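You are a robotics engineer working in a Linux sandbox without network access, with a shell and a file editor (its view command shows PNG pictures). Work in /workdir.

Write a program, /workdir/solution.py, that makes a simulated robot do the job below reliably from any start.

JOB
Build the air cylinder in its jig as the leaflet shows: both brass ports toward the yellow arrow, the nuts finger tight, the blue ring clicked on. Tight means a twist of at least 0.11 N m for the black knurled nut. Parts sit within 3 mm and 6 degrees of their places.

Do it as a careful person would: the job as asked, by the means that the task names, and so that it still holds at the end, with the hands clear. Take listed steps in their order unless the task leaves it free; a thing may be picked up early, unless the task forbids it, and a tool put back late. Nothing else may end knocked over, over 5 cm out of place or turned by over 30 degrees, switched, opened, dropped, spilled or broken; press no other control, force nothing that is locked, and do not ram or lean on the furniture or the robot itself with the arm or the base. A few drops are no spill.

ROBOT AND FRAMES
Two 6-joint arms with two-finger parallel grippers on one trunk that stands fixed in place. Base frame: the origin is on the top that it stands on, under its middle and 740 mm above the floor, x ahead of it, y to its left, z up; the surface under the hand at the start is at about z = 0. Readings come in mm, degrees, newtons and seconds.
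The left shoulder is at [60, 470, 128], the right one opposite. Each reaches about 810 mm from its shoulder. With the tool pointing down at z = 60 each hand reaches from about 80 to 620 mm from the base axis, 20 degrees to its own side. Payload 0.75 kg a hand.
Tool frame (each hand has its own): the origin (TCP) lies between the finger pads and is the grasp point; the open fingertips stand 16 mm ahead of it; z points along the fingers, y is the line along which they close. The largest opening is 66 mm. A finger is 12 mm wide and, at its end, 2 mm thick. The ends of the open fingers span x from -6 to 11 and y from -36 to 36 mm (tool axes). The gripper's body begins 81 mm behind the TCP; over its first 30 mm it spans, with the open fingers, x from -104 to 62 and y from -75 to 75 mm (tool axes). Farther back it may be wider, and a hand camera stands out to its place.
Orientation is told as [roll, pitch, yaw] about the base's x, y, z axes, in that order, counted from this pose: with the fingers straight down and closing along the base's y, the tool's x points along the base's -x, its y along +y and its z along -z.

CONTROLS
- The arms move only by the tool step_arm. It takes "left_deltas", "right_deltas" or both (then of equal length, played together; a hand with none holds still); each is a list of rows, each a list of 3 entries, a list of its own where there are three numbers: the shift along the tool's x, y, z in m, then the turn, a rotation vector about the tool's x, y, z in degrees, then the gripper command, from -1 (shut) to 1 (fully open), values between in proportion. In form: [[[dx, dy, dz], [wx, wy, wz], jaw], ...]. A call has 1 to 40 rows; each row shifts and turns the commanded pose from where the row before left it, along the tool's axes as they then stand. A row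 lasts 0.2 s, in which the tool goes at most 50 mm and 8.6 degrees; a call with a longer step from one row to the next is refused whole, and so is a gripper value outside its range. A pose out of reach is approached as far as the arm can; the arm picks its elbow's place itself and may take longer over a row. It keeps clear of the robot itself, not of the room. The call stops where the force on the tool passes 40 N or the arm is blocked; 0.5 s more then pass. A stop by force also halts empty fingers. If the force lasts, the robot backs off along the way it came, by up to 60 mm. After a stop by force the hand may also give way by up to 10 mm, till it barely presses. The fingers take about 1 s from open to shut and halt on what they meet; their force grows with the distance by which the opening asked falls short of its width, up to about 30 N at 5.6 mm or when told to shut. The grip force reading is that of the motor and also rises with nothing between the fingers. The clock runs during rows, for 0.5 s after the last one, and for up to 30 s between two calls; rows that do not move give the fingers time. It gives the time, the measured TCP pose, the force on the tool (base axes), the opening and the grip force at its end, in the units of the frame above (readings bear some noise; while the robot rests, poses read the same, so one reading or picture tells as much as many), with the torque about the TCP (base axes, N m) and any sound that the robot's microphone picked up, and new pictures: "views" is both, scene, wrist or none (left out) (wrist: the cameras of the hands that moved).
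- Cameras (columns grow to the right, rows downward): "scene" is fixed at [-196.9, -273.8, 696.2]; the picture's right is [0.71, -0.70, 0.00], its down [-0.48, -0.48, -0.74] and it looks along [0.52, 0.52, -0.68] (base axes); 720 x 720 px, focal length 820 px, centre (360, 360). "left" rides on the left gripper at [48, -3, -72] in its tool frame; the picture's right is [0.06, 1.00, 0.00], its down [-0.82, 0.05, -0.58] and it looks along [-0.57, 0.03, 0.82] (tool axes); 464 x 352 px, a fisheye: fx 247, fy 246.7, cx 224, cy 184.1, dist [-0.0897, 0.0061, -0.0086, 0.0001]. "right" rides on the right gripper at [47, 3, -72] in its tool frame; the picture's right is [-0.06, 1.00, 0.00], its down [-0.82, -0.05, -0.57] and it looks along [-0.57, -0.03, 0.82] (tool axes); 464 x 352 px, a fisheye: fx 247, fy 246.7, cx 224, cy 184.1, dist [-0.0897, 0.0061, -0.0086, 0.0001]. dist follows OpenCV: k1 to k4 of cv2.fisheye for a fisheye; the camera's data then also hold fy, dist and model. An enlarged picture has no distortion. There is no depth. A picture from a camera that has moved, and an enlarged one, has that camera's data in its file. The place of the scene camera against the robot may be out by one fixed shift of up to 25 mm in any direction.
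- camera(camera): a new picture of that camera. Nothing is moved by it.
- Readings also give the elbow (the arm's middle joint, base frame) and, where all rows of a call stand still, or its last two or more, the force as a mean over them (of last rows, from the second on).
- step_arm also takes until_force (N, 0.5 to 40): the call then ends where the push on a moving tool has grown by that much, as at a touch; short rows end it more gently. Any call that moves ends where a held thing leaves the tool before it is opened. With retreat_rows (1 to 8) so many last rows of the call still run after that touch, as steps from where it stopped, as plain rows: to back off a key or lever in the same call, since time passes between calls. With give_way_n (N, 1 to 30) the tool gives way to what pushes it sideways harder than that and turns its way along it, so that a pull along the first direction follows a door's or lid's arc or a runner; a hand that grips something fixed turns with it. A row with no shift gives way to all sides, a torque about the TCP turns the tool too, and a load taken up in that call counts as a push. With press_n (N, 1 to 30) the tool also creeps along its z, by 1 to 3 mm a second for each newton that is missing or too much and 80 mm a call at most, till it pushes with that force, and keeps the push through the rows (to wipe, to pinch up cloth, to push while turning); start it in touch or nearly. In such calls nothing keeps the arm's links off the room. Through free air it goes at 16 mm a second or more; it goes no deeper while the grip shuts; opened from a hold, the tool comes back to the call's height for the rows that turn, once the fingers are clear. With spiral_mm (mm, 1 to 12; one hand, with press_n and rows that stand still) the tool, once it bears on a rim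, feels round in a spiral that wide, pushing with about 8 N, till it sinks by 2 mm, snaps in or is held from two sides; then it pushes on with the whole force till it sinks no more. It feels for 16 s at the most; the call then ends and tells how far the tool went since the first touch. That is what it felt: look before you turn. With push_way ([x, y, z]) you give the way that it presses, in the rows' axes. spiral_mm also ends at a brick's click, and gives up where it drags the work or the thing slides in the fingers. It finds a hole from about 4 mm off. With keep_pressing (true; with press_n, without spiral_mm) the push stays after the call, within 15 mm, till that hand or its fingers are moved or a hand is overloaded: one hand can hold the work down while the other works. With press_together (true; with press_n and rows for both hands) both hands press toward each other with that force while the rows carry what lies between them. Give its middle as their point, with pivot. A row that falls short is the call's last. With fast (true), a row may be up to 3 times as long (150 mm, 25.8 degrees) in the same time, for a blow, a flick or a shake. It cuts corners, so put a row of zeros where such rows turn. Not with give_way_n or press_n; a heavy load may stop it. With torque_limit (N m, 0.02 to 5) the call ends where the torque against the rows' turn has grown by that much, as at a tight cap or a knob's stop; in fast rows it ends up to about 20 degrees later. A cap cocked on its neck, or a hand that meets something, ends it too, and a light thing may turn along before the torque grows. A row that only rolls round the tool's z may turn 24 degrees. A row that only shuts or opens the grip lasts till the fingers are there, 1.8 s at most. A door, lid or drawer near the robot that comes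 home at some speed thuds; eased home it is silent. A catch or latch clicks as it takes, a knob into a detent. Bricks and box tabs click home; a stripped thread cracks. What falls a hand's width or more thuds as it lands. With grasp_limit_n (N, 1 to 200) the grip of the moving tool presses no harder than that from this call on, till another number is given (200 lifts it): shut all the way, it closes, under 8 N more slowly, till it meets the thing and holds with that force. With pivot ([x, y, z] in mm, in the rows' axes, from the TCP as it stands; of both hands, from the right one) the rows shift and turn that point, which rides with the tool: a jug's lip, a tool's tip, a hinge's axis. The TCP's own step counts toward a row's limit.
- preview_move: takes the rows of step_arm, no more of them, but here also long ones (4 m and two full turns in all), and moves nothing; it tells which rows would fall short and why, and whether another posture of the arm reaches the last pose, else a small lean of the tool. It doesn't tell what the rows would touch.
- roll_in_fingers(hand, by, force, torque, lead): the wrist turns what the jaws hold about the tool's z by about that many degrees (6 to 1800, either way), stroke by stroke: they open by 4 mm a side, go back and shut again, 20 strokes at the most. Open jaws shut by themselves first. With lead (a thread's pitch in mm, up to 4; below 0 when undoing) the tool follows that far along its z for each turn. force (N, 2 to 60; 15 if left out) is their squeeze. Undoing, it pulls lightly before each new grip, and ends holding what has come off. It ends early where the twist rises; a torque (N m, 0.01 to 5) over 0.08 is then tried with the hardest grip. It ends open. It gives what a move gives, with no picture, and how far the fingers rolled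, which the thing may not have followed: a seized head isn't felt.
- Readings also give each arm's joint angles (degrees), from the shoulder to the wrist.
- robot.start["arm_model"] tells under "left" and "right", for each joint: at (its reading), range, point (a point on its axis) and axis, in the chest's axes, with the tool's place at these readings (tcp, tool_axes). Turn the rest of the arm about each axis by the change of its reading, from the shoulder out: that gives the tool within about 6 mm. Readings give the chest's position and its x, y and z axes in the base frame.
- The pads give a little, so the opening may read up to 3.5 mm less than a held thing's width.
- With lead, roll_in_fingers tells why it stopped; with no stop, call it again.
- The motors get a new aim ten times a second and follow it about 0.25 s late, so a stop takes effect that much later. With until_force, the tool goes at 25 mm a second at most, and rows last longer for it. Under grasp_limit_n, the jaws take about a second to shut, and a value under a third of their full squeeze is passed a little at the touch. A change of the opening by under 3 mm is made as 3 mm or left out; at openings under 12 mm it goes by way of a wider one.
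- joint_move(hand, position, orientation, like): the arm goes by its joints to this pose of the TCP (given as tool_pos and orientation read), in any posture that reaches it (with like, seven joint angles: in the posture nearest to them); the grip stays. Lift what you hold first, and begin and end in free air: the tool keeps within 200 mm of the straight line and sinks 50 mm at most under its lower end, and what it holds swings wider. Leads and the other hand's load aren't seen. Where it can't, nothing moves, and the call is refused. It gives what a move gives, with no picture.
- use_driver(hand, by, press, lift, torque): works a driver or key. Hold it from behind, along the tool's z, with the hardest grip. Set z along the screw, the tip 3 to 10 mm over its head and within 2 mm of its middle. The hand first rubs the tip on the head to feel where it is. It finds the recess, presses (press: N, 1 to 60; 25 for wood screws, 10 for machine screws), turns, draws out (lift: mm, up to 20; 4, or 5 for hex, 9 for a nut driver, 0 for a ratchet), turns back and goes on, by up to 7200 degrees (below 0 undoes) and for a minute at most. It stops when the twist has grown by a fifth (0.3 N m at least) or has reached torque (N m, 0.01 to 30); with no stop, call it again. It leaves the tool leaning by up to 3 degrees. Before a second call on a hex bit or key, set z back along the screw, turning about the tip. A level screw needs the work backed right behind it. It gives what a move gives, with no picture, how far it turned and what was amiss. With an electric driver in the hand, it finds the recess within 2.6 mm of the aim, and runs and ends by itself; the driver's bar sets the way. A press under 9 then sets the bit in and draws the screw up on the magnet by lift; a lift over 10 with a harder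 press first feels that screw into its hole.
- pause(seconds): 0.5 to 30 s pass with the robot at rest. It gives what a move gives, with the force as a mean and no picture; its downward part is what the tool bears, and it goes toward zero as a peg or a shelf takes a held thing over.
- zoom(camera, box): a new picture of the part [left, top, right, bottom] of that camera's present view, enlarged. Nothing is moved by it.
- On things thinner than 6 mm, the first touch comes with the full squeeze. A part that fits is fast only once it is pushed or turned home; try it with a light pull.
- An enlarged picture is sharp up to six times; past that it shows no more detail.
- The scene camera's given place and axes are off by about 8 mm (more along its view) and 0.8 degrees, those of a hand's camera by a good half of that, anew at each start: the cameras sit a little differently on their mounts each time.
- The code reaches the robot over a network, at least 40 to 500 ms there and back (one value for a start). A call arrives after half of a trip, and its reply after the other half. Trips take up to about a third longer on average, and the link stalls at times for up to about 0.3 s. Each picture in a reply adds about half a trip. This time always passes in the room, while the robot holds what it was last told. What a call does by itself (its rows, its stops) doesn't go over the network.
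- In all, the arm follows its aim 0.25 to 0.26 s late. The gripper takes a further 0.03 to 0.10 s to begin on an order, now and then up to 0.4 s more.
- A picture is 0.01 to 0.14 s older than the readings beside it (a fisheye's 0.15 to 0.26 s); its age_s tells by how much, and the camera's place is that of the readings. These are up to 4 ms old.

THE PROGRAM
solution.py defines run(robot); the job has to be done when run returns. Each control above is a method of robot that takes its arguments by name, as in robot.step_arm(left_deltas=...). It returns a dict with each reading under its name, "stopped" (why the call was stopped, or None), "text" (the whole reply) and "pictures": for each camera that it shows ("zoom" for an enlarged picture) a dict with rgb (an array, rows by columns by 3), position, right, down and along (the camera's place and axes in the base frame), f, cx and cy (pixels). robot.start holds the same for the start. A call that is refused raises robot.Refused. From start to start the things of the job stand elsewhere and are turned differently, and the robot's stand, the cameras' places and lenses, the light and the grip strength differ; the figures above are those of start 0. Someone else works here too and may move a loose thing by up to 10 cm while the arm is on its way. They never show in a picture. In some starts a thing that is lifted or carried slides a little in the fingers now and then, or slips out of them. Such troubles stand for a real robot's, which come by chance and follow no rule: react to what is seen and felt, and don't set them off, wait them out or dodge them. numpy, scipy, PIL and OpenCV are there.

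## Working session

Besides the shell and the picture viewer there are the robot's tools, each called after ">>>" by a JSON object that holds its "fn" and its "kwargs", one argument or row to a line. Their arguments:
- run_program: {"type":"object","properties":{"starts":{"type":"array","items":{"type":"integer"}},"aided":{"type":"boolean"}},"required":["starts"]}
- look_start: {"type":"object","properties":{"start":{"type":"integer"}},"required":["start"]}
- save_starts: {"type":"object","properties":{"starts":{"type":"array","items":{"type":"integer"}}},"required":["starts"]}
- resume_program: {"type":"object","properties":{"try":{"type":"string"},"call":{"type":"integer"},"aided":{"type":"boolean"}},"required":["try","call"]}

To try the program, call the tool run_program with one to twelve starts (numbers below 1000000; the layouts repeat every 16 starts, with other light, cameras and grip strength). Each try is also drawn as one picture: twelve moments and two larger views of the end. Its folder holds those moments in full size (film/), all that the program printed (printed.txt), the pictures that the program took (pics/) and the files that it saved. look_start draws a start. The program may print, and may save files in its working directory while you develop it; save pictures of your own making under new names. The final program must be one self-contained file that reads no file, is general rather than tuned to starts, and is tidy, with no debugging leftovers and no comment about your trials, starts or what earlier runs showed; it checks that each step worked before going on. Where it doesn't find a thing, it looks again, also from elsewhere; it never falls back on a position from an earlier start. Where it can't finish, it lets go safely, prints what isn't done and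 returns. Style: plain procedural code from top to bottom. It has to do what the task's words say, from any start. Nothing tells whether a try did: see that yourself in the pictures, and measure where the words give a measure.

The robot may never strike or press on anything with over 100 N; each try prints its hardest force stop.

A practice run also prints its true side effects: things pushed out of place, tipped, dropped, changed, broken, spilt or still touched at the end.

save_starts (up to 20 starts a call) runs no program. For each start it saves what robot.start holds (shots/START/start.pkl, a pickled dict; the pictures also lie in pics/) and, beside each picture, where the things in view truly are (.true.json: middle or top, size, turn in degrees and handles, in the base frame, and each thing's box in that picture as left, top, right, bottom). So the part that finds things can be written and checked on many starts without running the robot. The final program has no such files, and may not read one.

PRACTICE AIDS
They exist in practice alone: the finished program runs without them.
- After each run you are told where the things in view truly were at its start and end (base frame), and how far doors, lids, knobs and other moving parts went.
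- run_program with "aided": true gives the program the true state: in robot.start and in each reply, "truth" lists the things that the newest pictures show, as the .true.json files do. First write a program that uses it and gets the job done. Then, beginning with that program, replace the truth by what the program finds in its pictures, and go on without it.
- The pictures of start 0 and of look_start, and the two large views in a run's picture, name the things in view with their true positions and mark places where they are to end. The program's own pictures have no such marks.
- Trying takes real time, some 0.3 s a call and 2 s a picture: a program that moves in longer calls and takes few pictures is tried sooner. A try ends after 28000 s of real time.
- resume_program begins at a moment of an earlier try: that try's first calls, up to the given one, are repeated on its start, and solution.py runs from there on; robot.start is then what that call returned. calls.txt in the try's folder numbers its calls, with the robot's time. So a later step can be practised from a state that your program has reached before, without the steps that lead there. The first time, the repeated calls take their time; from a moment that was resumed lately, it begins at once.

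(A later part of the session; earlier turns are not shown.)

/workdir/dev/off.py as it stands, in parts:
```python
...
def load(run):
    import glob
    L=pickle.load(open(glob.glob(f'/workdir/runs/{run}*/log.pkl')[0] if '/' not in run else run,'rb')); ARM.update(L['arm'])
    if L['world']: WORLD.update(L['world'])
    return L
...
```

```bash
cd /workdir && cat src/i_handle.py src/j_build.py
```

```text
# ---------------------------------------------------------------- taking and leaving parts

def sight_part(robot, hand, part, level, height):
    """Measures a loose part again; one that is not there any more counts as lost."""
    picture = part_picture(robot, hand, part["kind"], part["pose"], level)
    pose, share = measure(part["kind"], part["pose"], picture, level, height, standing(part))
    dev_print("   sight", part["kind"], picture["id"], round(share, 2), offset(pose, part["pose"])[:3].round(1), (offset(pose, part["pose"])[3:] / DEG).round(1))  #dev
    if share < SURE - .1:
        part["state"] = "lost"
        raise Trouble(f"the {part['kind']} is not where it was")
    part["pose"] = at(*pose[:3, 3], yaw_of(pose))


def pick_up(robot, hand, part, hold):
    kind, arm = part["kind"], ARM[hand]
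    width, opening = GRASPS[kind][2:4]
    DEV["tag"] = "pick " + kind  #dev
    make_way(robot, hand)
    set_jaws(robot, hand, opening)
    lift = hover_lift(kind, hold)
    travel(robot, hand, raised(part["pose"] @ hold, lift + 5))
    sight_part(robot, hand, part, 10, 4)
    settle(robot, hand, raised(part["pose"] @ hold, lift), 1.5, 3)
    glide(robot, hand, raised(part["pose"] @ hold, 3))
    sight_part(robot, hand, part, 4, 2)
    settle(robot, hand, part["pose"] @ hold, .9, 1)
    in_hand = inv(tool_pose(hand)) @ part["pose"]
    in_hand[1, 3] = 0
    set_jaws(robot, hand, 0)
    dev_print("picked", kind, "gap", arm["gap"], "in hand", offset(in_hand, inv(hold))[:3].round(1), "grip", DEV["reply"][hand + "_grasp_force"])  #dev
    if not width - 5 < arm["gap"] < width + 2:
        raise Trouble(f"the fingers did not close on the {kind}")
    part.update({"state": "held", "in hand": in_hand, "gap": arm["gap"]})
    arm["held"] = part
    glide(robot, hand, raised(tool_pose(hand), 25))


def sight_in_hand(picture, part, others):
    """Measures how a held part sits in the fingers, where it may have slid or swung."""
    solid, tool = SHAPES[part["kind"]], picture["tool"]
    swung = [tool @ PAD @ turn(1, angle * DEG) @ inv(PAD) @ part["in hand"] for angle in range(-12, 13, 3)]
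    shifts = grid(np.arange(-6, 6.1), [0], np.arange(-4, 15.1)) @ tool[:3, :3].T
    doubt = np.array([2.5, .3, 2.5, .7 * DEG, 5 * DEG, 1.5 * DEG * part["kind"].endswith("cap")])
    results = [fit(solid, guess, [picture], doubt, others, 2.5, inv(guess) @ tool @ PAD)
               for guess in (tool @ part["in hand"], likeliest(solid, swung, shifts, picture, 1, others))]
    pose, share, _ = results[int(results[1][1] > results[0][1] + .08)]
    change = offset(inv(tool) @ pose, part["in hand"])  #dev
    dev_print("   in hand", part["kind"], picture["id"], round(results[0][1], 2), round(results[1][1], 2), change[:3].round(2), (change[3:] / DEG).round(1), "gap", picture["gap"])  #dev
    if share < .35:
        raise Trouble(f"the {part['kind']} cannot be made out in the fingers")
    part["in hand"] = inv(tool) @ pose


def rise(robot, hand):
    """Lifts the open fingers clear of what stands round them."""
    tool = tool_pose(hand)
    tips = carry(tool, [4, 0, 16])
    tops = [pose[2, 3] + solid["edges"][:, 2].max() for solid, pose in standing() if norm(pose[:2, 3] - tips[:2]) < 60]
    clear = highest(hand, tool, tool[2, 3] + max(tops, default=20) + 12 - tips[2])
    if clear is not None:
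        glide(robot, hand, true_pose(hand, clear))


def let_go(robot, hand):
    relax(robot, hand)
    ARM[hand]["held"] = None
    set_jaws(robot, hand, min(ARM[hand]["gap"] + 10, WIDEST))


def set_down(robot, hand, part, spot):
    DEV["tag"] = "set down " + part["kind"]  #dev
    travel(robot, hand, raised(spot @ inv(part["in hand"]), 25), 25)
    sight_in_hand(part_picture(robot, hand, part["kind"], tool_pose(hand) @ part["in hand"]), part, standing())
    glide(robot, hand, raised(spot @ inv(part["in hand"]), -5), 4)
    pose = tool_pose(hand) @ part["in hand"]
    part.update(state="loose", pose=at(*pose[:2, 3], 0, yaw_of(pose)))
    let_go(robot, hand)
    rise(robot, hand)


def recover(robot):
    """After a mishap, sets down what is still held and takes the hands clear."""
    take_readings(robot.pause(seconds=1.5))
    for hand in HANDS:
        arm, part = ARM[hand], ARM[hand]["held"]
        if part and arm["gap"] < part["gap"] - 6.5:
            part.update(state="lost", pose=tool_pose(hand) @ part["in hand"])
            arm["held"] = None
        elif part:
            pose = tool_pose(hand) @ part["in hand"]
            spots = [at(*spot[:2, 3], 0, yaw_of(pose)) for spot in free_spots(part, pose)]
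            spots = [spot for spot in spots if joints_for(hand, spot @ inv(part["in hand"])) is not None]
            relax(robot, hand)
            set_down(robot, hand, part, spots[0])
        elif arm["opening"] == 0 and arm["gap"] > 3:
            let_go(robot, hand)
        rise(robot, hand)
# ---------------------------------------------------------------- putting the parts on

# Heights over the end cap's foot: where each part's foot ends, where it first comes to rest, and
# the narrow places that it passes on its way there, from the top down.
CAP_TOP = CAP_THICK + BARREL_LONG + CAP_THICK
SEAT = {"end cap": 0, "barrel": CAP_THICK, "piston": CAP_THICK + SPIGOT, "front cap": CAP_THICK + BARREL_LONG - SPIGOT,
        "nut": CAP_TOP, "ring": CAP_TOP + 3}
REST = dict(SEAT, nut=ROD_TOP - 2, ring=SEAT["ring"] + 1)
PISTON_TOP = SEAT["piston"] + PISTON_LONG
NARROWS = {"end cap": (8,), "barrel": (ROD_TOP, CAP_THICK + SPIGOT), "piston": (ROD_TOP, CAP_THICK + BARREL_LONG),
           "front cap": (PISTON_TOP, ROD_TOP - SPIGOT), "nut": (ROD_TOP,), "ring": (PISTON_TOP, PISTON_TOP - 20)}
STROKE = 71.4 * DEG     # as far as the fingers can roll beside the piston rod


def fitted(kind=None):
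    return [part for part in WORLD["parts"] if part["state"] == "fitted" and kind in (None, part["kind"])]


def work_shape(but=None):
    """What has been built so far as one shape in the end cap's frame; at first, the jig."""
    pieces = [(SHAPES[part["kind"]], raised(part["seat"], part["proud"])) for part in fitted() if part is not but]
    pieces = pieces or [(SHAPES["jig"], at(z=-PLATE_TOP))]

    def uprights(name):
        return [(*carry(pose, [*item[:2], 0])[:2], *item[2:-2], *(item[-2:] + pose[2, 3]))
                for solid, pose in pieces for item in solid[name]]

    return shape([moved(pose, solid["edges"]) for solid, pose in pieces], uprights("tubes"),
                 [planes @ inv(pose) for solid, pose in pieces for planes in solid["blocks"]], uprights("rounds"))


def sight_work(picture, work, height, part, place):
    """The work's pose as this picture shows it past the part at place, measured best at the given height."""
    solid = work_shape(part)
    others = [(SHAPES[loose["kind"]], loose["pose"]) for loose in WORLD["parts"] if loose["state"] == "loose"]
    others.append((SHAPES[part["kind"]], place))
    results = [fit(solid, guess, [picture], doubts(2.5, 2, .3, 1), others, 2.5, at(z=height))
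               for guess in (work, seek(solid, work, picture, 6, 4, others=others))]
    pose, share, _ = results[int(results[1][1] > results[0][1] + .05)]
    change = offset(pose @ at(z=height), work @ at(z=height))  #dev
    dev_print("   work", picture["id"], round(results[0][1], 2), round(results[1][1], 2), change[:3].round(2), (change[3:] / DEG).round(1))  #dev
    if share < .35:
        raise Trouble("the work cannot be made out")
    return pose


def work_picture(robot, hand, kind, place, work, height):
    """A picture of a part at place and of the work up to a height."""
    reach, top = (70, 60) if kind == "end cap" else (42, TALL[kind])
    return photograph(robot, hand, np.vstack([around(place, WIDE[kind] + 4, 0, top),
                                              around(work, reach, max(height - 50, 0), height)]))


def over(seat, height):
    return raised(seat, height - seat[2, 3])


def sight_held(robot, hand, part, work, height):
    """The work's pose as seen now, and how far the held part's foot is from a height over its seat."""
    picture = work_picture(robot, hand, part["kind"], tool_pose(hand) @ part["in hand"], work, height)
    sight_in_hand(picture, part, [(work_shape(), work)])
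    held = picture["tool"] @ part["in hand"]
    work = sight_work(picture, work, height, part, held)
    miss = offset(held, work @ over(part["seat"], height))
    dev_print("  held", part["kind"], height, miss[:3].round(2), (miss[3:] / DEG).round(1), "Fz", ARM[hand]["push"])  #dev
    return work, miss


def line_up(robot, hand, part, work, miss, height, level):
    """Brings a held part's foot, now off by miss, to a height right over its seat; gives the work's pose."""
    for _ in range(3):
        if norm(miss[:2]) < level and abs(miss[2]) < 3 and norm(miss[3:]) < 1.5 * DEG:
            break
        goal = work @ over(part["seat"], height) @ inv(part["in hand"])
        if norm(miss[:3]) > 5 or norm(miss[3:]) > 2 * DEG:
            glide(robot, hand, goal, 4)
        settle(robot, hand, goal, .8 * level, 1.5, part["in hand"][:3, 3])
        if norm(miss[:2]) < 3 and norm(miss[3:]) < 3 * DEG:
            break
        work, miss = sight_held(robot, hand, part, work, height)
    return work


def sink(robot, hand, part, work, height, push, allowed):
    """Lowers a held part's foot to within allowed mm of a height, stirring it where it catches.

    Gives the work's pose as last seen and how far the part is off.
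    """
    for stir in (0, 1.5, 3):
        goal = work @ over(part["seat"], height - push - 1.5 * stir) @ inv(part["in hand"])
        joints = way_to(hand, goal, 3 if push else 6)
        if stir:
            round_about = [joints_for(hand, at(*point[:3]) @ goal) for point in circle(stir, 0, 8)]
            joints += [q for q in round_about * 2 if q is not None] + joints[-1:]
        follow(robot, hand, joints)
        work, miss = sight_held(robot, hand, part, work, height)
        if miss[2] < allowed:
            return work, miss
    raise Trouble(f"the {part['kind']} is caught on its way down")


def insert(robot, hand, part):
    """Carries a held part over the work and down till it rests; gives the work's pose."""
    kind, work = part["kind"], WORLD["work"]
    DEV["tag"] = "insert " + kind  #dev
    first = NARROWS[kind][0]
    travel(robot, hand, work @ over(part["seat"], first + 16) @ inv(part["in hand"]), 25)
    work, miss = sight_held(robot, hand, part, work, first + 10)
    work = line_up(robot, hand, part, work, miss, first + 10, 2)
    for height in NARROWS[kind]:
        work, miss = sink(robot, hand, part, work, height + 4, 0, 6)
        work = line_up(robot, hand, part, work, miss, height + 4, .8 if height == NARROWS[kind][-1] else 1.6)
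    work = sink(robot, hand, part, work, REST[kind], 3, 1.1 if kind == "nut" else 2)[0]
    if kind == "nut":
        for angle in (STROKE / 2, -STROKE / 2):
            glide(robot, hand, work @ over(part["seat"], REST[kind] - 1.5) @ turn(2, angle) @ inv(part["in hand"]))
    return work


def sight_fitted(robot, hand, part, work):
    """Measures how proud of its seat a part stands; gives the work's pose."""
    kind, solid = part["kind"], SHAPES[part["kind"]]
    place = raised(part["seat"], part["proud"])
    picture = work_picture(robot, hand, kind, work @ place, work, SEAT[kind])
    work = sight_work(picture, work, SEAT[kind], part, work @ place)
    others, centred = [(work_shape(part), work)], kind in ("nut", "ring")
    shifts = grid([0], [0], np.arange(-1, 8, .5))
    pose = likeliest(solid, [work @ part["seat"]], shifts, picture, .5, others)
    doubt = doubts(.2, 3, .3, 0) if centred else doubts(1, 3, 1.5, 2 * kind.endswith("cap"))
    pose, share, _ = fit(solid, pose, [picture], doubt, others, 1.5)
    miss = offset(inv(work) @ pose, part["seat"])
    dev_print("  fitted", kind, picture["id"], round(share, 2), miss[:3].round(2), (miss[3:] / DEG).round(1), dev_truth(kind, pose))  #dev
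    if share < .35 or norm(miss[:2]) > 3 or miss[2] > REST[kind] - SEAT[kind] + 2.8 or norm(miss[3:]) > 5 * DEG:
        part.update(state="loose" if share > SURE else "lost", pose=at(*pose[:3, 3], yaw_of(pose)))
        raise Trouble(f"the {kind} is not in its place")
    part["proud"] = miss[2] * centred
    return work


def seats(kind):
    """The poses on the work that a part may take; the fingers must pass the rods and nuts there."""
    if kind == "nut":
        free = [rod for rod in RODS if all(norm(nut["seat"][:2, 3] - rod) > 5 for nut in fitted("nut"))]
        return [at(x, y, SEAT[kind], np.arctan2(y, x) + yaw) for x, y in free for yaw in (0, np.pi)]
    return turns(kind, at(z=SEAT[kind]))[::6 if kind == "ring" else 1]


def task(kind):
    """What plan needs to know of a part's way to the work: goals, rise, leans and swing."""
    goals, height = [WORLD["work"] @ seat for seat in seats(kind)], PLATE_TOP + NARROWS[kind][0] + 20
    return (goals, height, (0,), .6 * STROKE) if kind == "nut" else (goals, height, LEANS, 0)


def relay(robot, part):
    """Moves a part to a spot from which it can go straight to the work."""
    hand, hold, part["pose"], spot = plan_relay(part, *task(part["kind"]))
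    dev_print("relay", part["kind"], hand, "lean", round(180 - tilt_of(hold) / DEG), spot[:2, 3])  #dev
    pick_up(robot, hand, part, hold)
    set_down(robot, hand, part, spot)


def put_on(robot, part):
    """Fetches a part, by way of a handier spot if need be, and leaves it on the work."""
    kind = part["kind"]
    way = plan(part, part["pose"], *task(kind))
    if way is None:
        relay(robot, part)
        way = plan(part, part["pose"], *task(kind))
    if way is None:
        raise Trouble(f"no hand can bring the {kind} to its place")
    hand, hold, part["pose"], goal = way
    dev_print("plan", kind, hand, "lean", round(180 - tilt_of(hold) / DEG), "yaw", round(yaw_of(goal @ hold @ DOWN) / DEG))  #dev
    part.update(hand=hand, seat=inv(WORLD["work"]) @ goal, proud=REST[kind] - SEAT[kind])
    pick_up(robot, hand, part, hold)
    work = insert(robot, hand, part)
    part.update(state="fitted", pose=WORLD["work"] @ raised(part["seat"], part["proud"]))
    let_go(robot, hand)
    if kind != "nut":
        rise(robot, hand)
    DEV["tag"] = "check " + kind  #dev
    return sight_fitted(robot, hand, part, work)
```

```bash
cd /workdir && cat src/k_finish.py src/l_run.py dev/build.py dev/x_guard.py dev/x_hyst.py
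```

```text
# ---------------------------------------------------------------- turning the nuts, clicking the ring

PITCH, TIGHT = 1.0, .11         # mm a turn, N m
AROUND_NUT, ON_NUT = 23, 13     # openings: clear of a nut, and holding it lightly
NUT_PAD = at(3.8, 0, 9)         # the middle of the pads, where a hard grip does not squeeze a nut out


def come_over(robot, part, opening):
    """Brings the open fingers over a fitted part; gives the work's pose."""
    hand = part["hand"]
    make_way(robot, hand)
    set_jaws(robot, hand, opening)
    tool = over(part["seat"], PISTON_TOP + 8) @ DOWN @ inv(at(4, 0, 16))
    travel(robot, hand, WORLD["work"] @ tool)
    work = sight_fitted(robot, hand, part, WORLD["work"])
    settle(robot, hand, work @ tool, 1.8, 3)
    return work


def straddle(robot, part, work, back, pad):
    """Sets the open fingers round a nut, turned back by an angle."""
    tool = work @ raised(part["seat"], part["proud"] + 11) @ turn(2, back) @ DOWN @ inv(pad)
    glide(robot, part["hand"], tool, 5)
    settle(robot, part["hand"], tool, 1, 1.5)


def run_down(robot, part, work):
    """Spins a nut down its thread with a light grip."""
    hand = part["hand"]
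    DEV["tag"] = "run down"  #dev
    for _ in range(7):
        before = part["proud"]
        if before < .5:
            break
        straddle(robot, part, work, STROKE / 2, PAD)
        count = min(10, int(before / PITCH * 2 * np.pi / STROKE) + 2)
        start = ARM[hand]["command"]
        end = start @ turn(2, STROKE)
        command(robot, hand, [start, end, end, start] * count, [ON_NUT, ON_NUT, AROUND_NUT, AROUND_NUT] * count)
        work = sight_fitted(robot, hand, part, work)
        if before < 1.2:
            break
    else:
        part["state"] = "loose"
        raise Trouble("a nut does not take its thread")
    part["pose"] = WORLD["work"] @ part["seat"]
    rise(robot, hand)


def hard_stroke(robot, hand, opening):
    """Rolls the fingers on in small steps; gives the mean twist that the wrist reads."""
    set_jaws(robot, hand, opening)
    if not opening and not 12 < ARM[hand]["gap"] < 18:
        raise Trouble("the fingers did not close on a nut")
    twists = []
    for _ in range(6):
        command(robot, hand, [ARM[hand]["command"] @ NUT_PAD @ turn(2, 8 * DEG) @ inv(NUT_PAD)])
        twists.append(ARM[hand]["torque"])
    dev_print("   stroke", opening, twists, "gap", ARM[hand]["gap"], "grip", DEV["reply"][hand + "_grasp_force"])  #dev
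    set_jaws(robot, hand, AROUND_NUT)
    return np.mean(twists[1:])


def tighten(robot, part):
    """Turns a nut with the hardest grip till three strokes have met the twist that is asked for."""
    hand, met = part["hand"], 0
    DEV["tag"] = "tighten"  #dev
    work = come_over(robot, part, AROUND_NUT + 3)
    straddle(robot, part, work, 24 * DEG, NUT_PAD)
    friction = hard_stroke(robot, hand, AROUND_NUT)
    for _ in range(16):
        work = sight_fitted(robot, hand, part, work)
        straddle(robot, part, work, 24 * DEG, NUT_PAD)
        met += hard_stroke(robot, hand, 0) - friction >= TIGHT
        if met == 3:
            part["done"] = True
            return rise(robot, hand)
    raise Trouble("a nut does not get tight")


def click_on(robot, part):
    """Presses the ring with the fingertips till it has snapped down onto its seat."""
    hand, arm = part["hand"], ARM[part["hand"]]
    DEV["tag"] = "click"  #dev
    work = come_over(robot, part, 32)
    for force in (25, 29, 33):
        tool = work @ raised(part["seat"], TALL["ring"] + 5) @ DOWN @ inv(at(4.6, 0, 16))
        glide(robot, hand, tool, 5)
        work = sight_fitted(robot, hand, part, work)
        before, tool = part["proud"], work @ raised(part["seat"], TALL["ring"] + 4) @ DOWN @ inv(at(4.6, 0, 16))
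        settle(robot, hand, tool, .8, 1.5)
        set_jaws(robot, hand, 19)
        for _ in range(25):
            if arm["push"] > force or tool_pose(hand)[2, 3] < tool[2, 3] - 11:
                break
            command(robot, hand, [raised(arm["command"], -4)] * 2)
            dev_print("   press", arm["push"], (tool_pose(hand) - tool)[:3, 3].round(1))  #dev
        relax(robot, hand)
        glide(robot, hand, tool, 4)
        set_jaws(robot, hand, 32)
        work = sight_fitted(robot, hand, part, work)
        if part["proud"] < max(.4, before - .55):
            part["done"] = True
            return rise(robot, hand)
    raise Trouble("the ring does not click on")
# ---------------------------------------------------------------- the job

def clear_jig(robot, part):
    """Takes a small part away from the jig's edge, where the cylinder would stand in the hand's way."""
    if part["state"] == "lost":
        search(robot, part)
    if distance(carry(inv(WORLD["jig"]), [part["pose"][:3, 3]]), SHAPES["jig"]) < WIDE[part["kind"]] + 8:
        relay(robot, part)


def fit_part(robot, part):
    """Puts a part on the work, wherever it is now; a nut is also spun down."""
    if part["state"] == "lost":
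        search(robot, part)
    if part["state"] == "loose":
        if not part["port"]:
            seek_port(robot, part)
        work = put_on(robot, part)
    else:
        work = come_over(robot, part, GRASPS[part["kind"]][3])
    if part["kind"] == "nut":
        run_down(robot, part, work)
    part["done"] = part["kind"] not in ("nut", "ring")


def fasten(robot, part):
    """Tightens a nut or clicks the ring on."""
    if part["state"] != "fitted":
        fit_part(robot, part)
    if part["kind"] == "nut":
        tighten(robot, part)
    else:
        click_on(robot, part)


def persist(robot, step, part):
    """Does a step with a part, and begins it anew after each mishap."""
    for attempt in range(7):
        try:
            if attempt:
                recover(robot)
            step(robot, part)
            dev_snap(step.__name__ + str([p is part for p in WORLD["parts"]].index(True)))  #dev
            return
        except Trouble as trouble:
            print(f"{part['kind']}: {trouble}")
            dev_trouble(robot, trouble)  #dev
    raise Trouble(f"the {part['kind']} cannot be fitted")


def run(robot):
    robot = Counted(robot)  #dev
    wake(robot)
    stack = [{"kind": kind} for kind in ("end cap", "barrel", "piston", "front cap")]
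    nuts, ring = [{"kind": "nut"} for _ in RODS], {"kind": "ring"}
    WORLD["parts"] = stack + nuts + [ring]
    for part in WORLD["parts"]:
        part.update(state="lost", pose=None, done=False)
    try:
        survey(robot)
        dev_snap("survey")  #dev
        for part in nuts + [ring]:
            persist(robot, clear_jig, part)
        for part in stack + nuts:
            persist(robot, fit_part, part)
        for part in nuts + [ring]:
            persist(robot, fasten, part)
    except Trouble as trouble:
        print(f"Giving up: {trouble}.")
    try:
        recover(robot)
        for hand in HANDS:
            park(robot, hand)
    except Trouble as trouble:
        print(f"The hands are not parked: {trouble}.")
    undone = [part["kind"] for part in WORLD["parts"] if not part["done"]]
    print("Not done: " + ", ".join(undone) + "." if undone else "The cylinder is built.")
    dev_end(robot)  #dev
"""build.py final | dev [extra.py] : concatenates src/[a-z]_*.py into solution.py"""
import sys, glob, re
def source(mode, extra=None):
    parts=[open(f).read().rstrip('\n') for f in sorted(glob.glob('/workdir/src/[a-z]_*.py'))]
    if mode=='dev':
        parts.append(open('/workdir/src/dev_hooks.py').read())
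        if extra: parts.append(open(extra).read())
        return '\n\n\n'.join(parts)
    s='\n\n\n'.join(parts)
    return '\n'.join(l for l in s.split('\n') if not l.rstrip().endswith('#dev'))+'\n'
if __name__=='__main__':
    s=source(sys.argv[1],sys.argv[2] if len(sys.argv)>2 else None); compile(s,'solution.py','exec'); open('/workdir/solution.py','w').write(s); print(len(s.split('\n')),'lines')
plain_run = run
def run(robot):
    try:
        plain_run(robot)
    except Exception:
        import traceback
        dev_print("CRASH", traceback.format_exc()); print("CRASH"); dev_save(dict(ids=DEV.get("ids"), sights=SIGHTS, start=robot.start))
def both(robot, paths):
    n = max(len(p) for p in paths.values()); kw = {}
    for h, P in paths.items():
        rows = []
        for q in P + [P[-1]] * (n - len(P)):
            T = forward(h, q); s = offset(inv(ARM[h]["command"]) @ T, np.eye(4)); ARM[h]["command"] = T; ARM[h]["c"] = q
            rows.append([(s[:3] / 1000).tolist(), (s[3:] / DEG).tolist(), 1])
        kw[h + "_deltas"] = rows
    r = robot.step_arm(**kw); take_readings(r)
    if r["stopped"]: print(r["stopped"]); raise SystemExit
    return r
def run(robot):
    wake(robot); OUT = []
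    dev_print("start", robot.start["right_joint angles"], robot.start["right_tool_pos"], robot.start["right_orientation"])
    if ARM["right"]["q"][2] < 35 * DEG:
        unbend(robot, "right"); r = DEV["reply"]
        dev_print("unbent", r["text"], ARM["right"]["command"].round(2))
        r = robot.step_arm(right_deltas=[[[0, 0, 0], [0, 0, 0], 1]] * 2); dev_print("still", r["text"])
        r = robot.step_arm(right_deltas=[[[0, 0, -.01], [0, 0, 0], 1]] * 2); dev_print("up", r["text"])
        return
    try:
      for post, homes in enumerate((((250, 60, 180), (330, -160, 180)), ((280, 300, 180), (280, -300, 180)))):
        home = {h: inverse(h, at(*p) @ DOWN) for h, p in zip(HANDS, homes)}
        both(robot, {h: [ARM[h]["q"] + (home[h] - ARM[h]["q"]) * k / 25 for k in range(1, 26)] for h in HANDS})
        ramp = [-2.4] + list(np.arange(-2.1, 2.5, .3)) + list(np.arange(2.1, -2.5, -.3)) + [2.4, -2.4, 2.4, -2.4]
        for a in ramp:
            r = both(robot, {h: [home[h] + a * DEG * np.array([1, 1, -1, 1, 1, 1])] for h in HANDS})
            for h in HANDS: OUT.append((post, h, ARM[h]["c"], ARM[h]["q"], np.r_[r[h + "_contact_force"], r[h + "_torque"]]))
    except SystemExit: pass
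    pickle.dump(OUT, open("log.pkl", "wb"))
```

```bash
cd /workdir && ls runs | tail -22; grep -v "^left_\|^chest" runs/024_start3/log.txt | cut -c1-220 | head -60; echo; head -30 runs/023_start3/log.txt | cut -c1-250
```

```text
018_start4
019_start4
020_start4
021_start2
022_start2
023_start0
023_start1
023_start10
023_start11
023_start12
023_start13
023_start3
023_start5
023_start6
023_start7
023_start8
023_start9
024_start11
024_start12
024_start3
024_start5
024_start9
[0] start [64.8, 52.5, 0.0, 11.3, 0.0, 118.5, 64.3] [287.5, 15.0, 196.1] [-2.0, 1.0, 0.6]
[2] unbent time: 2.3
right_tool_pos: [221.2, -122.7, 240.4]
right_orientation: [-1.5, 0.7, 0.3]
right_contact_force: [1.7, 4.3, 2.3]
right_torque: [-0.04, 0.0, -0.01]
right_finger_gap: 65.9
right_grasp_force: 0.0
right_joint angles: [65.1, 5.7, 0.0, 80.6, 0.0, 95.3, 64.7]
right_elbow: [97.1, -389.0, 420.9]
 [   0.      1.     -0.   -126.  ]
 [  -0.      0.     -1.    250.  ]
 [   0.      0.      0.      1.  ]]
[2] still time: 3.5
right_tool_pos: [220.8, -123.6, 240.6]
right_orientation: [-1.5, 0.7, 0.3]
right_contact_force: [1.9, 4.8, 0.8]
right_mean force: [1.76, 4.6, 1.81]
right_torque: [-0.04, 0.04, 0.02]
right_finger_gap: 65.9
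right_grasp_force: 0.0
right_joint angles: [65.1, 5.6, 0.0, 80.7, 0.0, 95.3, 64.7]
right_elbow: [97.1, -390.0, 421.0]
right joints allow a turn about the tool's z of: [110.0, -240.0]
[2] up time: 4.6
right_tool_pos: [219.9, -125.6, 258.4]
right_orientation: [-1.6, 0.7, 0.3]
right_contact_force: [-1.6, -1.1, -2.0]
right_torque: [0.07, -0.05, 0.04]
right_finger_gap: 65.9
right_grasp_force: 0.1
right_joint angles: [65.1, 5.6, 0.0, 77.3, 0.0, 98.9, 64.7]
right_elbow: [97.1, -390.0, 421.0]
right joints allow a turn about the tool's z of: [110.0, -240.0]

[5]    travel right [ 260. -400.  240.] top 237.0 room 78.8
[12]    call right {} F [-2.6, -0.8, -4.0] gap 65.9 [ 502.8 -262.1  321.2] right joints allow a turn about the tool's z of: [0.0, 0.0] | stops so far: 1 | stopped in row 30 (right hand): the arm was blocked; the commanded pose is now the measured one
[14] CRASH Traceback (most recent call last):
  File "solution.py", line 1813, in run
    plain_run(robot)
    ~~~~~~~~~^^^^^^^
  File "solution.py", line 1751, in run
    recover(robot)
    ~~~~~~~^^^^^^^
  File "solution.py", line 1388, in recover
    rise(robot, hand)
    ~~~~^^^^^^^^^^^^^
  File "solution.py", line 1349, in rise
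    tops = [pose[2, 3] + solid["edges"][:, 2].max() for solid, pose in standing() if norm(pose[:2, 3] - tips[:2]) < 60]
                                                                                          ~~~~^^^^^^^
TypeError: 'NoneType' object is not subscriptable
```

```bash
cd /workdir && grep -v "^left_\|^chest" runs/024_start9/log.txt | cut -c1-220 | head -50; for s in 0 1 5 6 7 8 9 10 11 12 13; do echo "== $s"; grep "TROUBLE\|END\|CRASH" runs/023_start$s/log.txt | cut -c1-160 | head -12; done
```

```text
[0] start [64.1, 40.2, 0.0, 32.3, 0.1, 108.9, 63.5] [287.2, -1.7, 209.2] [-1.2, 0.7, 0.6]
[2] unbent time: 1.8
right_tool_pos: [228.7, -126.2, 239.8]
right_orientation: [-1.5, 0.7, 0.0]
right_contact_force: [3.0, 5.2, 2.2]
right_torque: [-0.06, 0.05, 0.07]
right_finger_gap: 66.1
right_grasp_force: 0.0
right_joint angles: [63.9, 5.7, 0.0, 80.7, 0.0, 95.3, 63.8]
right_elbow: [98.9, -390.0, 420.9]
 [  -0.      1.      0.   -128.21]
 [  -0.      0.     -1.    250.  ]
 [   0.      0.      0.      1.  ]]
[2] still time: 2.8
right_tool_pos: [228.2, -127.1, 239.7]
right_orientation: [-1.5, 0.7, 0.0]
right_contact_force: [2.5, 4.5, 1.2]
right_mean force: [2.6, 4.03, 1.96]
right_torque: [-0.01, 0.05, 0.02]
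right_finger_gap: 66.1
right_grasp_force: 0.0
right_joint angles: [63.9, 5.6, 0.0, 80.9, 0.0, 95.2, 63.8]
right_elbow: [99.1, -391.0, 420.8]
right joints allow a turn about the tool's z of: [110.0, -240.0]
[2] up time: 3.7
right_tool_pos: [227.0, -129.1, 257.5]
right_orientation: [-1.7, 0.8, 0.0]
right_contact_force: [0.4, -2.1, -1.7]
right_torque: [0.04, -0.01, 0.05]
right_finger_gap: 66.1
right_grasp_force: 0.1
right_joint angles: [63.9, 5.6, 0.0, 77.5, 0.0, 98.8, 63.8]
right_elbow: [99.1, -391.0, 420.8]
right joints allow a turn about the tool's z of: [110.0, -240.0]
== 0
[730] TROUBLE pick nut | the nut is not where it was | call 265
[763] TROUBLE pick nut | the nut is not where it was | call 283
[800] TROUBLE pick nut | the nut is not where it was | call 302
[833] TROUBLE pick nut | the nut is not where it was | call 320
[866] TROUBLE pick nut | the nut is not where it was | call 338
[900] TROUBLE pick nut | the nut is not where it was | call 356
[936] TROUBLE pick nut | the nut is not where it was | call 375
[950] END ['nut', 'nut', 'nut', 'nut', 'ring'] cpu 112
== 1
[764] TROUBLE check nut | the nut is not in its place | call 288
[944] TROUBLE check nut | the nut is not in its place | call 361
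[1055] TROUBLE check nut | the nut is not in its place | call 411
[1101] TROUBLE search nut | the nut is nowhere to be seen | call 449
[1158] TROUBLE search nut | the nut is nowhere to be seen | call 488
[1213] TROUBLE search nut | the nut is nowhere to be seen | call 527
[1270] TROUBLE search nut | the nut is nowhere to be seen | call 566
[1325] TROUBLE search nut | the nut is nowhere to be seen | call 605
[1342] END ['nut', 'nut', 'nut', 'nut', 'ring'] cpu 152
== 5
[166] TROUBLE pick nut | the nut is not where it was | call 68
[245] TROUBLE insert end cap | the end cap is caught on its way down | call 102
[343] TROUBLE insert end cap | the end cap is caught on its way down | call 143
[350] TROUBLE set down end cap | the left hand was stopped in row 5 (left hand): the held thing left the tool; the commanded pose is now the measured one | call
[402] TROUBLE search end cap | the end cap is nowhere to be seen | call 186
[473] TROUBLE search end cap | the end cap is nowhere to be seen | call 225
[542] TROUBLE search end cap | the end cap is nowhere to be seen | call 264
[611] TROUBLE search end cap | the end cap is nowhere to be seen | call 303
[640] END ['end cap', 'barrel', 'piston', 'front cap', 'nut', 'nut', 'nut', 'nut', 'ring'] cpu 160
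== 6
[463] TROUBLE pick nut | the nut is not where it was | call 198
[493] TROUBLE pick nut | the nut is not where it was | call 216
[521] TROUBLE pick nut | the nut is not where it was | call 233
[558] TROUBLE pick nut | the nut is not where it was | call 254
[585] TROUBLE pick nut | the nut is not where it was | call 271
[617] TROUBLE pick nut | the nut is not where it was | call 290
[650] TROUBLE pick nut | the nut is not where it was | call 309
[662] END ['nut', 'nut', 'nut', 'nut', 'ring'] cpu 106
== 7
[167] TROUBLE pick nut | the nut is not where it was | call 71
[196] TROUBLE pick nut | the nut is not where it was | call 86
[230] TROUBLE pick nut | the nut is not where it was | call 104
[265] TROUBLE pick nut | the nut is not where it was | call 122
[300] TROUBLE pick nut | the nut is not where it was | call 140
[330] TROUBLE pick nut | the nut is not where it was | call 155
[367] TROUBLE pick nut | the nut is not where it was | call 174
[381] END ['end cap', 'barrel', 'piston', 'front cap', 'nut', 'nut', 'nut', 'nut', 'ring'] cpu 105
== 8
[625] TROUBLE insert nut | the left hand was stopped in row 11 (left hand): the arm was blocked (upper arm on something outside); the commanded pose is now the 
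[2464] TROUBLE tighten | a nut does not get tight | call 977
[2819] TROUBLE click | the ring does not click on | call 1149
[2971] END [] cpu 163
== 9
[251] TROUBLE insert end cap | the end cap is caught on its way down | call 107
[570] TROUBLE pick nut | the nut is not where it was | call 247
[601] TROUBLE pick nut | the nut is not where it was | call 266
[630] TROUBLE pick nut | the nut is not where it was | call 284
[659] TROUBLE pick nut | the nut is not where it was | call 302
[692] TROUBLE pick nut | the nut is not where it was | call 322
[722] TROUBLE pick nut | the nut is not where it was | call 340
[753] TROUBLE pick nut | the nut is not where it was | call 359
[765] END ['nut', 'nut', 'nut', 'nut', 'ring'] cpu 114
== 10
[183] TROUBLE insert end cap | the left hand has no free way | call 73
[559] TROUBLE pick nut | the nut is not where it was | call 219
[601] TROUBLE pick nut | the nut is not where it was | call 240
[635] TROUBLE pick nut | the nut is not where it was | call 258
[671] TROUBLE pick nut | the nut is not where it was | call 277
[702] TROUBLE pick nut | the nut is not where it was | call 294
[736] TROUBLE pick nut | the nut is not where it was | call 312
[774] TROUBLE pick nut | the nut is not where it was | call 331
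[789] END ['nut', 'nut', 'nut', 'nut', 'ring'] cpu 111
== 11
[467] TROUBLE pick nut | the nut is not where it was | call 184
[502] TROUBLE pick nut | the nut is not where it was | call 202
[536] TROUBLE pick nut | the nut is not where it was | call 220
[572] TROUBLE pick nut | the nut is not where it was | call 238
[606] TROUBLE pick nut | the nut is not where it was | call 256
[641] TROUBLE pick nut | the nut is not where it was | call 274
[675] TROUBLE pick nut | the nut is not where it was | call 292
[693] END ['nut', 'nut', 'nut', 'nut', 'ring'] cpu 113
== 12
[189] TROUBLE insert end cap | the left hand was stopped in row 12 (left hand): the held thing left the tool; the commanded pose is now the measured one | call 
[455] TROUBLE insert front cap | the left hand was stopped in row 7 (left hand): the held thing left the tool; the commanded pose is now the measured one | call
[802] TROUBLE pick nut | the nut is not where it was | call 296
[836] TROUBLE pick nut | the nut is not where it was | call 314
[868] TROUBLE pick nut | the nut is not where it was | call 332
[900] TROUBLE pick nut | the nut is not where it was | call 350
[933] TROUBLE pick nut | the nut is not where it was | call 368
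[967] TROUBLE pick nut | the nut is not where it was | call 387
[1000] TROUBLE pick nut | the nut is not where it was | call 405
[1014] END ['nut', 'nut', 'nut', 'nut', 'ring'] cpu 130
== 13
[480] TROUBLE insert front cap | the work cannot be made out | call 183
[603] TROUBLE pick nut | the nut is not where it was | call 231
[638] TROUBLE pick nut | the nut is not where it was | call 249
[679] TROUBLE pick nut | the nut is not where it was | call 269
[714] TROUBLE pick nut | the nut is not where it was | call 287
[753] TROUBLE pick nut | the nut is not where it was | call 306
[787] TROUBLE pick nut | the nut is not where it was | call 324
[822] TROUBLE pick nut | the nut is not where it was | call 342
[837] END ['nut', 'nut', 'nut', 'nut', 'ring'] cpu 107
```

```bash
cd /workdir && cut -c1-400 runs/023_start3/calls.txt | head -20; ls runs/023_start3; diff <(sed -n '/^def unbend/,/^def vantage/p' runs/023_start3/solution.py 2>/dev/null) <(sed -n '/^def unbend/,/^def vantage/p' src/f_room.py) | head; cut -c1-300 runs/023_start9/calls.txt | head -5; head -5 runs/023_start9/log.txt
```

```text
1 2.3 s joint_move
2 3.6 s joint_move
3 4.8 s joint_move
4 12.2 s step_arm
5 14.4 s pause
calls.txt
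film
film.png
log.pkl
log.txt
pics
printed.txt
solution.py
1 1.8 s joint_move
2 7.6 s step_arm
3 12.3 s step_arm
4 12.4 s zoom
5 12.5 s zoom
[2]    travel right [ 260. -400.  240.] top 240.0 room 78.7
[8]    travel left [260. 165. 250.] top 256.0 room 80.1
[12]    jig left 1 0.97 [ True False] [-0.7  0.3 -3. ] [ 1.6 -1.9  0.4]
[12]    travel left [248.  48. 215.] top 227.0 room 139.7
[16]    jig left 2 0.98 [ True False] [-7.4 -0.8  1. ] [0.3 0.  0.1]
```

```bash
cd /workdir && sed -n '/^def unbend/,/^def vantage/p' runs/023_start3/solution.py; sed -n '/^def unbend/,/^def vantage/p' runs/024_start3/solution.py; cat runs/024_start3/calls.txt; python3 - <<'E'
import pickle,numpy as np
d=pickle.load(open('runs/023_start3/log.pkl','rb'))
for h in d['arm']: print(h,(d['arm'][h]['q']*180/np.pi).round(1))
s=d['extra']['start']; print(s['left_joint angles'],s['right_joint angles'])
E
grep -n "left_joint" runs/024_start3/log.txt | head -3
```

```text
def unbend(robot, hand):
    """Leads an arm away from the straight elbow, where straight moves may turn it inside out."""
    outward = ARM[hand]["q"][0]
    for reach in (380, 300, 230):
        if ARM[hand]["q"][2] < 35 * DEG:
            pose = at(*SHOULDER[hand][:2], 250, outward) @ at(reach, yaw=-outward) @ DOWN
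            like = np.insert(inverse(hand, pose) * MIRROR[hand] / DEG, 2, 0)
            take_readings(robot.joint_move(hand=hand, position=pose[:3, 3].tolist(), orientation=[0, 0, 0],
                                           like=like.tolist()))
            ARM[hand].update(command=pose, aim=ARM[hand]["q"])


def vantage(hand, target, distance, roll=0.0, lean=0.0, bearing=0.0):
def unbend(robot, hand):
    """Leads an arm away from the straight elbow, where straight moves may turn it inside out."""
    outward = ARM[hand]["q"][0]
    for reach in (380, 300, 230):
        if ARM[hand]["q"][2] < 35 * DEG:
            pose = at(*SHOULDER[hand][:2], 250, outward) @ at(reach, yaw=-outward) @ DOWN
            like = np.insert(inverse(hand, pose) * MIRROR[hand] / DEG, 2, 0)
            take_readings(robot.joint_move(hand=hand, position=pose[:3, 3].tolist(), orientation=[0, 0, 0],
                                           like=like.tolist()))
            ARM[hand].update(command=pose, aim=ARM[hand]["q"])


def vantage(hand, target, distance, roll=0.0, lean=0.0, bearing=0.0):
1 2.3 s joint_move
2 3.5 s step_arm
3 4.6 s step_arm
left [-37.1  -3.8  72.7   0.2 112.1 -37. ]
right [ 24.6  43.4   1.2   1.6 127.  -61.9]
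[37.1, -3.7, 0.0, 72.6, 0.0, 112.2, 37.0] [64.8, 52.5, 0.0, 11.3, 0.0, 118.5, 64.3]
9:left_joint angles: [37.1, -3.7, 0.0, 72.6, -0.2, 112.2, 37.0]
32:left_joint angles: [37.1, -3.7, 0.0, 72.6, -0.2, 112.1, 37.0]
53:left_joint angles: [37.1, -3.7, 0.0, 72.6, -0.2, 112.1, 37.0]
```

View /workdir/runs/023_start3/film.png

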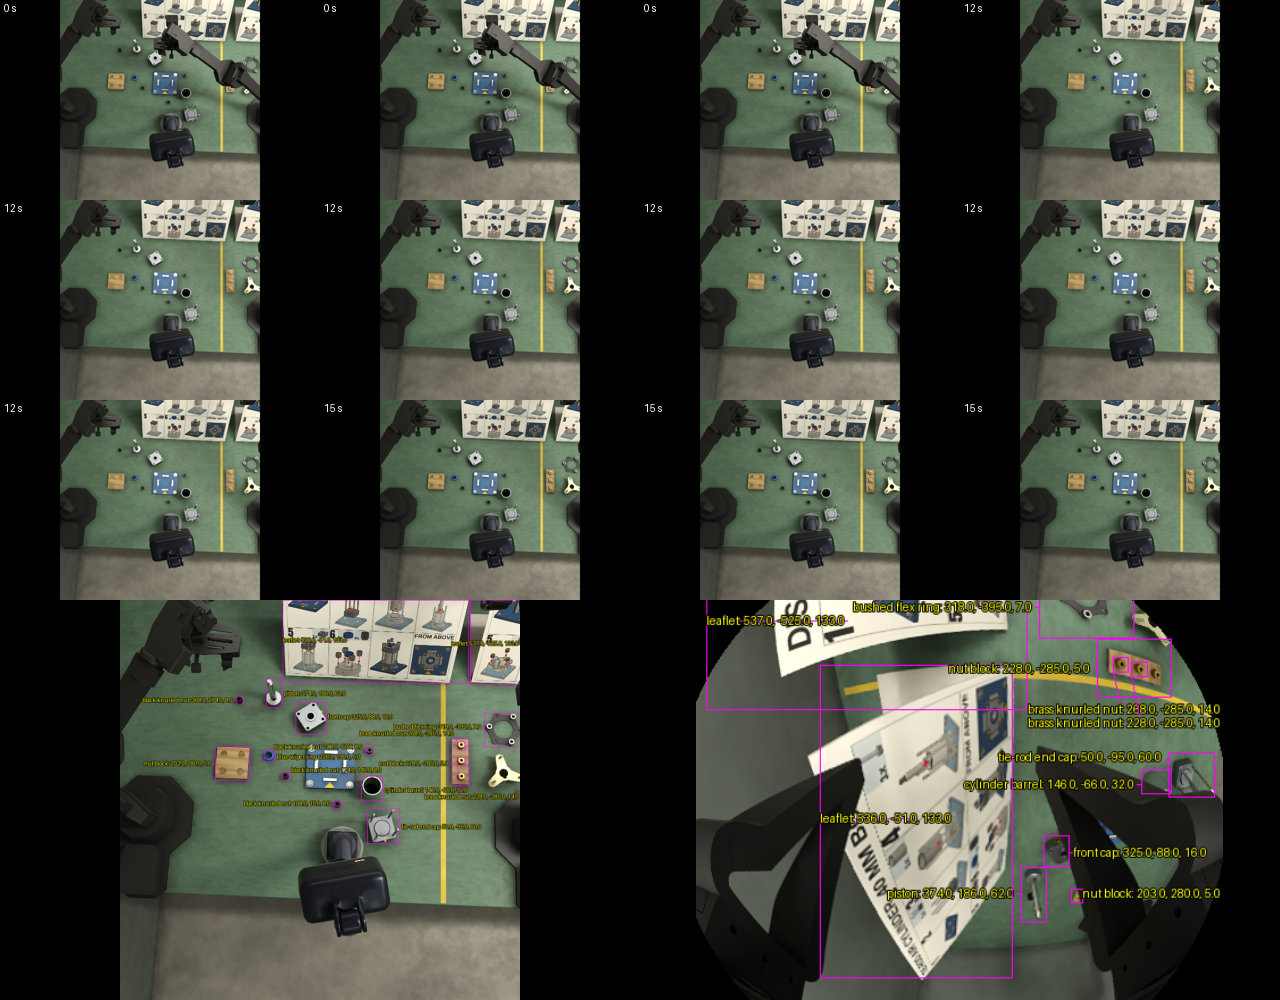

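```bash
cd /workdir && cat > solution.py <<'E'
def run(robot):
    s = robot.start
    print(s["right_joint angles"], s["right_tool_pos"], s["right_orientation"], s["left_joint angles"])
    print([l for l in s["text"].split("\n") if not l.startswith(("left_", "right_", "chest"))])
    print([j["range"] for j in s["arm_model"]["right"]["joints"]] if "arm_model" in s else None)
E
python3 - <<'E'
import pickle
d=pickle.load(open('/workdir/runs/023_start3/log.pkl','rb'))
print(d['extra']['start']['arm_model']['right'])
E
```

```text
{'at': [64.84, 52.54, 0.0, 11.25, 0.05, 118.47, 64.27], 'range': [[-175.0, 175.0], [-104.0, 70.0], [0.0, 0.0], [2.0, 178.0], [-175.0, 175.0], [-105.0, 126.0], [-175.0, 175.0]], 'point': [[60.0, -470.0, -48.0], [60.0, -470.0, 0.0], [60.0, -470.0, 0.0], [176.6, -221.7, 135.2], [252.9, -59.2, 223.5], [291.1, 22.0, 267.7], [289.2, 18.3, 163.0]], 'axis': [[0.0, 0.0, 1.0], [-0.9051, 0.4251, 0.0], [0.0, 0.0, 0.0], [-0.9051, 0.4251, 0.0], [0.3814, 0.8121, 0.4416], [-0.9053, 0.4248, 0.0008], [-0.0175, -0.0354, -0.9992]], 'slides': [False, False, False, False, False, False, False], 'tcp': [287.6, 14.9, 68.1], 'tool_axes': [[-0.9998, -0.0094, 0.017], [-0.01, 0.9993, -0.0353], [-0.0167, -0.0354, -0.9992]]}
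```

>>> {"fn": "resume_program", "kwargs": {
  "try": "023_start3",
  "call": 1,
  "aided": true
}}

```text
start 3: the program crashed; ended at 2 s after 0 calls; force stops 0; side effects: none; picture: runs/025_start3/film.png
truly, at the start (base frame, mm): tie-rod end cap middle [50.0, -95.0, 60.0], turned -76.0 degrees; cylinder barrel middle [146.0, -66.0, 32.0], turned -156.0 degrees; piston middle [374.0, 186.0, 62.0], turned 143.0 degrees; front cap middle [325.0, 88.0, 16.0], turned 35.0 degrees; black knurled nut middle [248.0, -60.0, 8.0], turned -88.0 degrees; black knurled nut middle [108.0, 15.0, 8.0], turned -84.0 degrees; black knurled nut middle [368.0, 274.0, 8.0], turned -26.0 degrees; black knurled nut middle [174.0, 145.0, 8.0], turned -128.0 degrees; blue wiper ring middle [226.0, 190.0, 5.0], turned 2.0 degrees; leaflet middle [536.0, -51.0, 133.0], turned -91.0 degrees; brass knurled nut middle [268.0, -285.0, 14.0], turned 90.0 degrees; brass knurled nut middle [228.0, -285.0, 14.0], turned 90.0 degrees; nut block middle [203.0, 280.0, 5.0], turned -90.0 degrees; nut block middle [228.0, -285.0, 5.0], turned -90.0 degrees; brass knurled nut middle [188.0, -285.0, 14.0], turned 90.0 degrees; studded hub middle [207.0, -383.0, 25.0], turned -76.0 degrees
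truly, at the end (base frame, mm): tie-rod end cap middle [50.0, -95.0, 60.0], turned -76.0 degrees; cylinder barrel middle [146.0, -66.0, 32.0], turned -156.0 degrees; piston middle [374.0, 186.0, 62.0], turned 143.0 degrees; front cap middle [325.0, 88.0, 16.0], turned 35.0 degrees; black knurled nut middle [248.0, -60.0, 8.0], turned -88.0 degrees; black knurled nut middle [108.0, 15.0, 8.0], turned -84.0 degrees; black knurled nut middle [368.0, 274.0, 8.0], turned -26.0 degrees; black knurled nut middle [174.0, 145.0, 8.0], turned -128.0 degrees; blue wiper ring middle [226.0, 190.0, 5.0], turned 2.0 degrees; leaflet middle [536.0, -51.0, 133.0], turned -91.0 degrees; brass knurled nut middle [268.0, -285.0, 14.0], turned 90.0 degrees; brass knurled nut middle [228.0, -285.0, 14.0], turned 90.0 degrees; nut block middle [203.0, 280.0, 5.0], turned -90.0 degrees; nut block middle [228.0, -285.0, 5.0], turned -90.0 degrees; brass knurled nut middle [188.0, -285.0, 14.0], turned 90.0 degrees; studded hub middle [207.0, -383.0, 25.0], turned -76.0 degrees
[64.9, 53.4, 0.0, 1.4, 0.0, 126.7, 64.3] [279.1, -2.6, 232.0] [-1.4, 0.7, 0.6] [37.1, -3.7, 0.0, 72.6, -0.2, 112.2, 37.0]
['time: 2.3']
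Traceback (most recent call last):
  File "solution.py", line 5, in run
    print([j["range"] for j in s["arm_model"]["right"]["joints"]] if "arm_model" in s else None)
                               ~~~~~~~~~~~~~~~~~~~~~~~^^^^^^^^^^
KeyError: 'joints'
```

```bash
cd /workdir && ls -l runs/023_start3/ runs/024_start3 runs/025_start3| head -40; diff runs/023_start3/solution.py runs/024_start3/solution.py | head -40; cat runs/023_start3/printed.txt
```

```text
runs/023_start3/:
total 3860
-rw-r--r-- 1 agent agent      90 Jan  1  1970 calls.txt
drwxr-xr-x 2 agent agent    4096 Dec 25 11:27 film
-rw-r--r-- 1 agent agent  808506 Jan  1  1970 film.png
-rw-r--r-- 1 agent agent 3033364 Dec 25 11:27 log.pkl
-rw-r--r-- 1 agent agent     919 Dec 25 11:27 log.txt
drwxr-xr-x 2 agent agent    4096 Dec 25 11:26 pics
-rw-r--r-- 1 agent agent     133 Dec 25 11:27 printed.txt
-rw-r--r-- 1 agent agent   85213 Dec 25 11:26 solution.py

runs/024_start3:
total 872
-rw-r--r-- 1 agent agent     53 Jan  1  1970 calls.txt
drwxr-xr-x 2 agent agent   4096 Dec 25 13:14 film
-rw-r--r-- 1 agent agent 785661 Jan  1  1970 film.png
-rw-r--r-- 1 agent agent   2492 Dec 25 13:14 log.txt
drwxr-xr-x 2 agent agent   4096 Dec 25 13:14 pics
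-rw-r--r-- 1 agent agent      0 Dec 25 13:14 printed.txt
-rw-r--r-- 1 agent agent  86779 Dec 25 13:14 solution.py

runs/025_start3:
total 776
-rw-r--r-- 1 agent agent     19 Jan  1  1970 calls.txt
drwxr-xr-x 2 agent agent   4096 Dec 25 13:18 film
-rw-r--r-- 1 agent agent 777160 Jan  1  1970 film.png
-rw-r--r-- 1 agent agent    606 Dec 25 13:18 printed.txt
-rw-r--r-- 1 agent agent    333 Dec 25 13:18 solution.py
1810c1810,1820
< plain_run = run
---
> def both(robot, paths):
>     n = max(len(p) for p in paths.values()); kw = {}
>     for h, P in paths.items():
>         rows = []
>         for q in P + [P[-1]] * (n - len(P)):
>             T = forward(h, q); s = offset(inv(ARM[h]["command"]) @ T, np.eye(4)); ARM[h]["command"] = T; ARM[h]["c"] = q
>             rows.append([(s[:3] / 1000).tolist(), (s[3:] / DEG).tolist(), 1])
>         kw[h + "_deltas"] = rows
>     r = robot.step_arm(**kw); take_readings(r)
>     if r["stopped"]: print(r["stopped"]); raise SystemExit
>     return r
1811a1822,1829
>     wake(robot); OUT = []
>     dev_print("start", robot.start["right_joint angles"], robot.start["right_tool_pos"], robot.start["right_orientation"])
>     if ARM["right"]["q"][2] < 35 * DEG:
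>         unbend(robot, "right"); r = DEV["reply"]
>         dev_print("unbent", r["text"], ARM["right"]["command"].round(2))
>         r = robot.step_arm(right_deltas=[[[0, 0, 0], [0, 0, 0], 1]] * 2); dev_print("still", r["text"])
>         r = robot.step_arm(right_deltas=[[[0, 0, -.01], [0, 0, 0], 1]] * 2); dev_print("up", r["text"])
>         return
1813,1816c1831,1839
<         plain_run(robot)
<     except Exception:
<         import traceback
<         dev_print("CRASH", traceback.format_exc()); print("CRASH"); dev_save(dict(ids=DEV.get("ids"), sights=SIGHTS, start=robot.start))
---
>       for post, homes in enumerate((((250, 60, 180), (330, -160, 180)), ((280, 300, 180), (280, -300, 180)))):
>         home = {h: inverse(h, at(*p) @ DOWN) for h, p in zip(HANDS, homes)}
>         both(robot, {h: [ARM[h]["q"] + (home[h] - ARM[h]["q"]) * k / 25 for k in range(1, 26)] for h in HANDS})
>         ramp = [-2.4] + list(np.arange(-2.1, 2.5, .3)) + list(np.arange(2.1, -2.5, -.3)) + [2.4, -2.4, 2.4, -2.4]
>         for a in ramp:
>             r = both(robot, {h: [home[h] + a * DEG * np.array([1, 1, -1, 1, 1, 1])] for h in HANDS})
>             for h in HANDS: OUT.append((post, h, ARM[h]["c"], ARM[h]["q"], np.r_[r[h + "_contact_force"], r[h + "_torque"]]))
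>     except SystemExit: pass
>     pickle.dump(OUT, open("log.pkl", "wb"))
Giving up: the right hand was stopped in row 30 (right hand): the arm was blocked; the commanded pose is now the measured one.
CRASH
```

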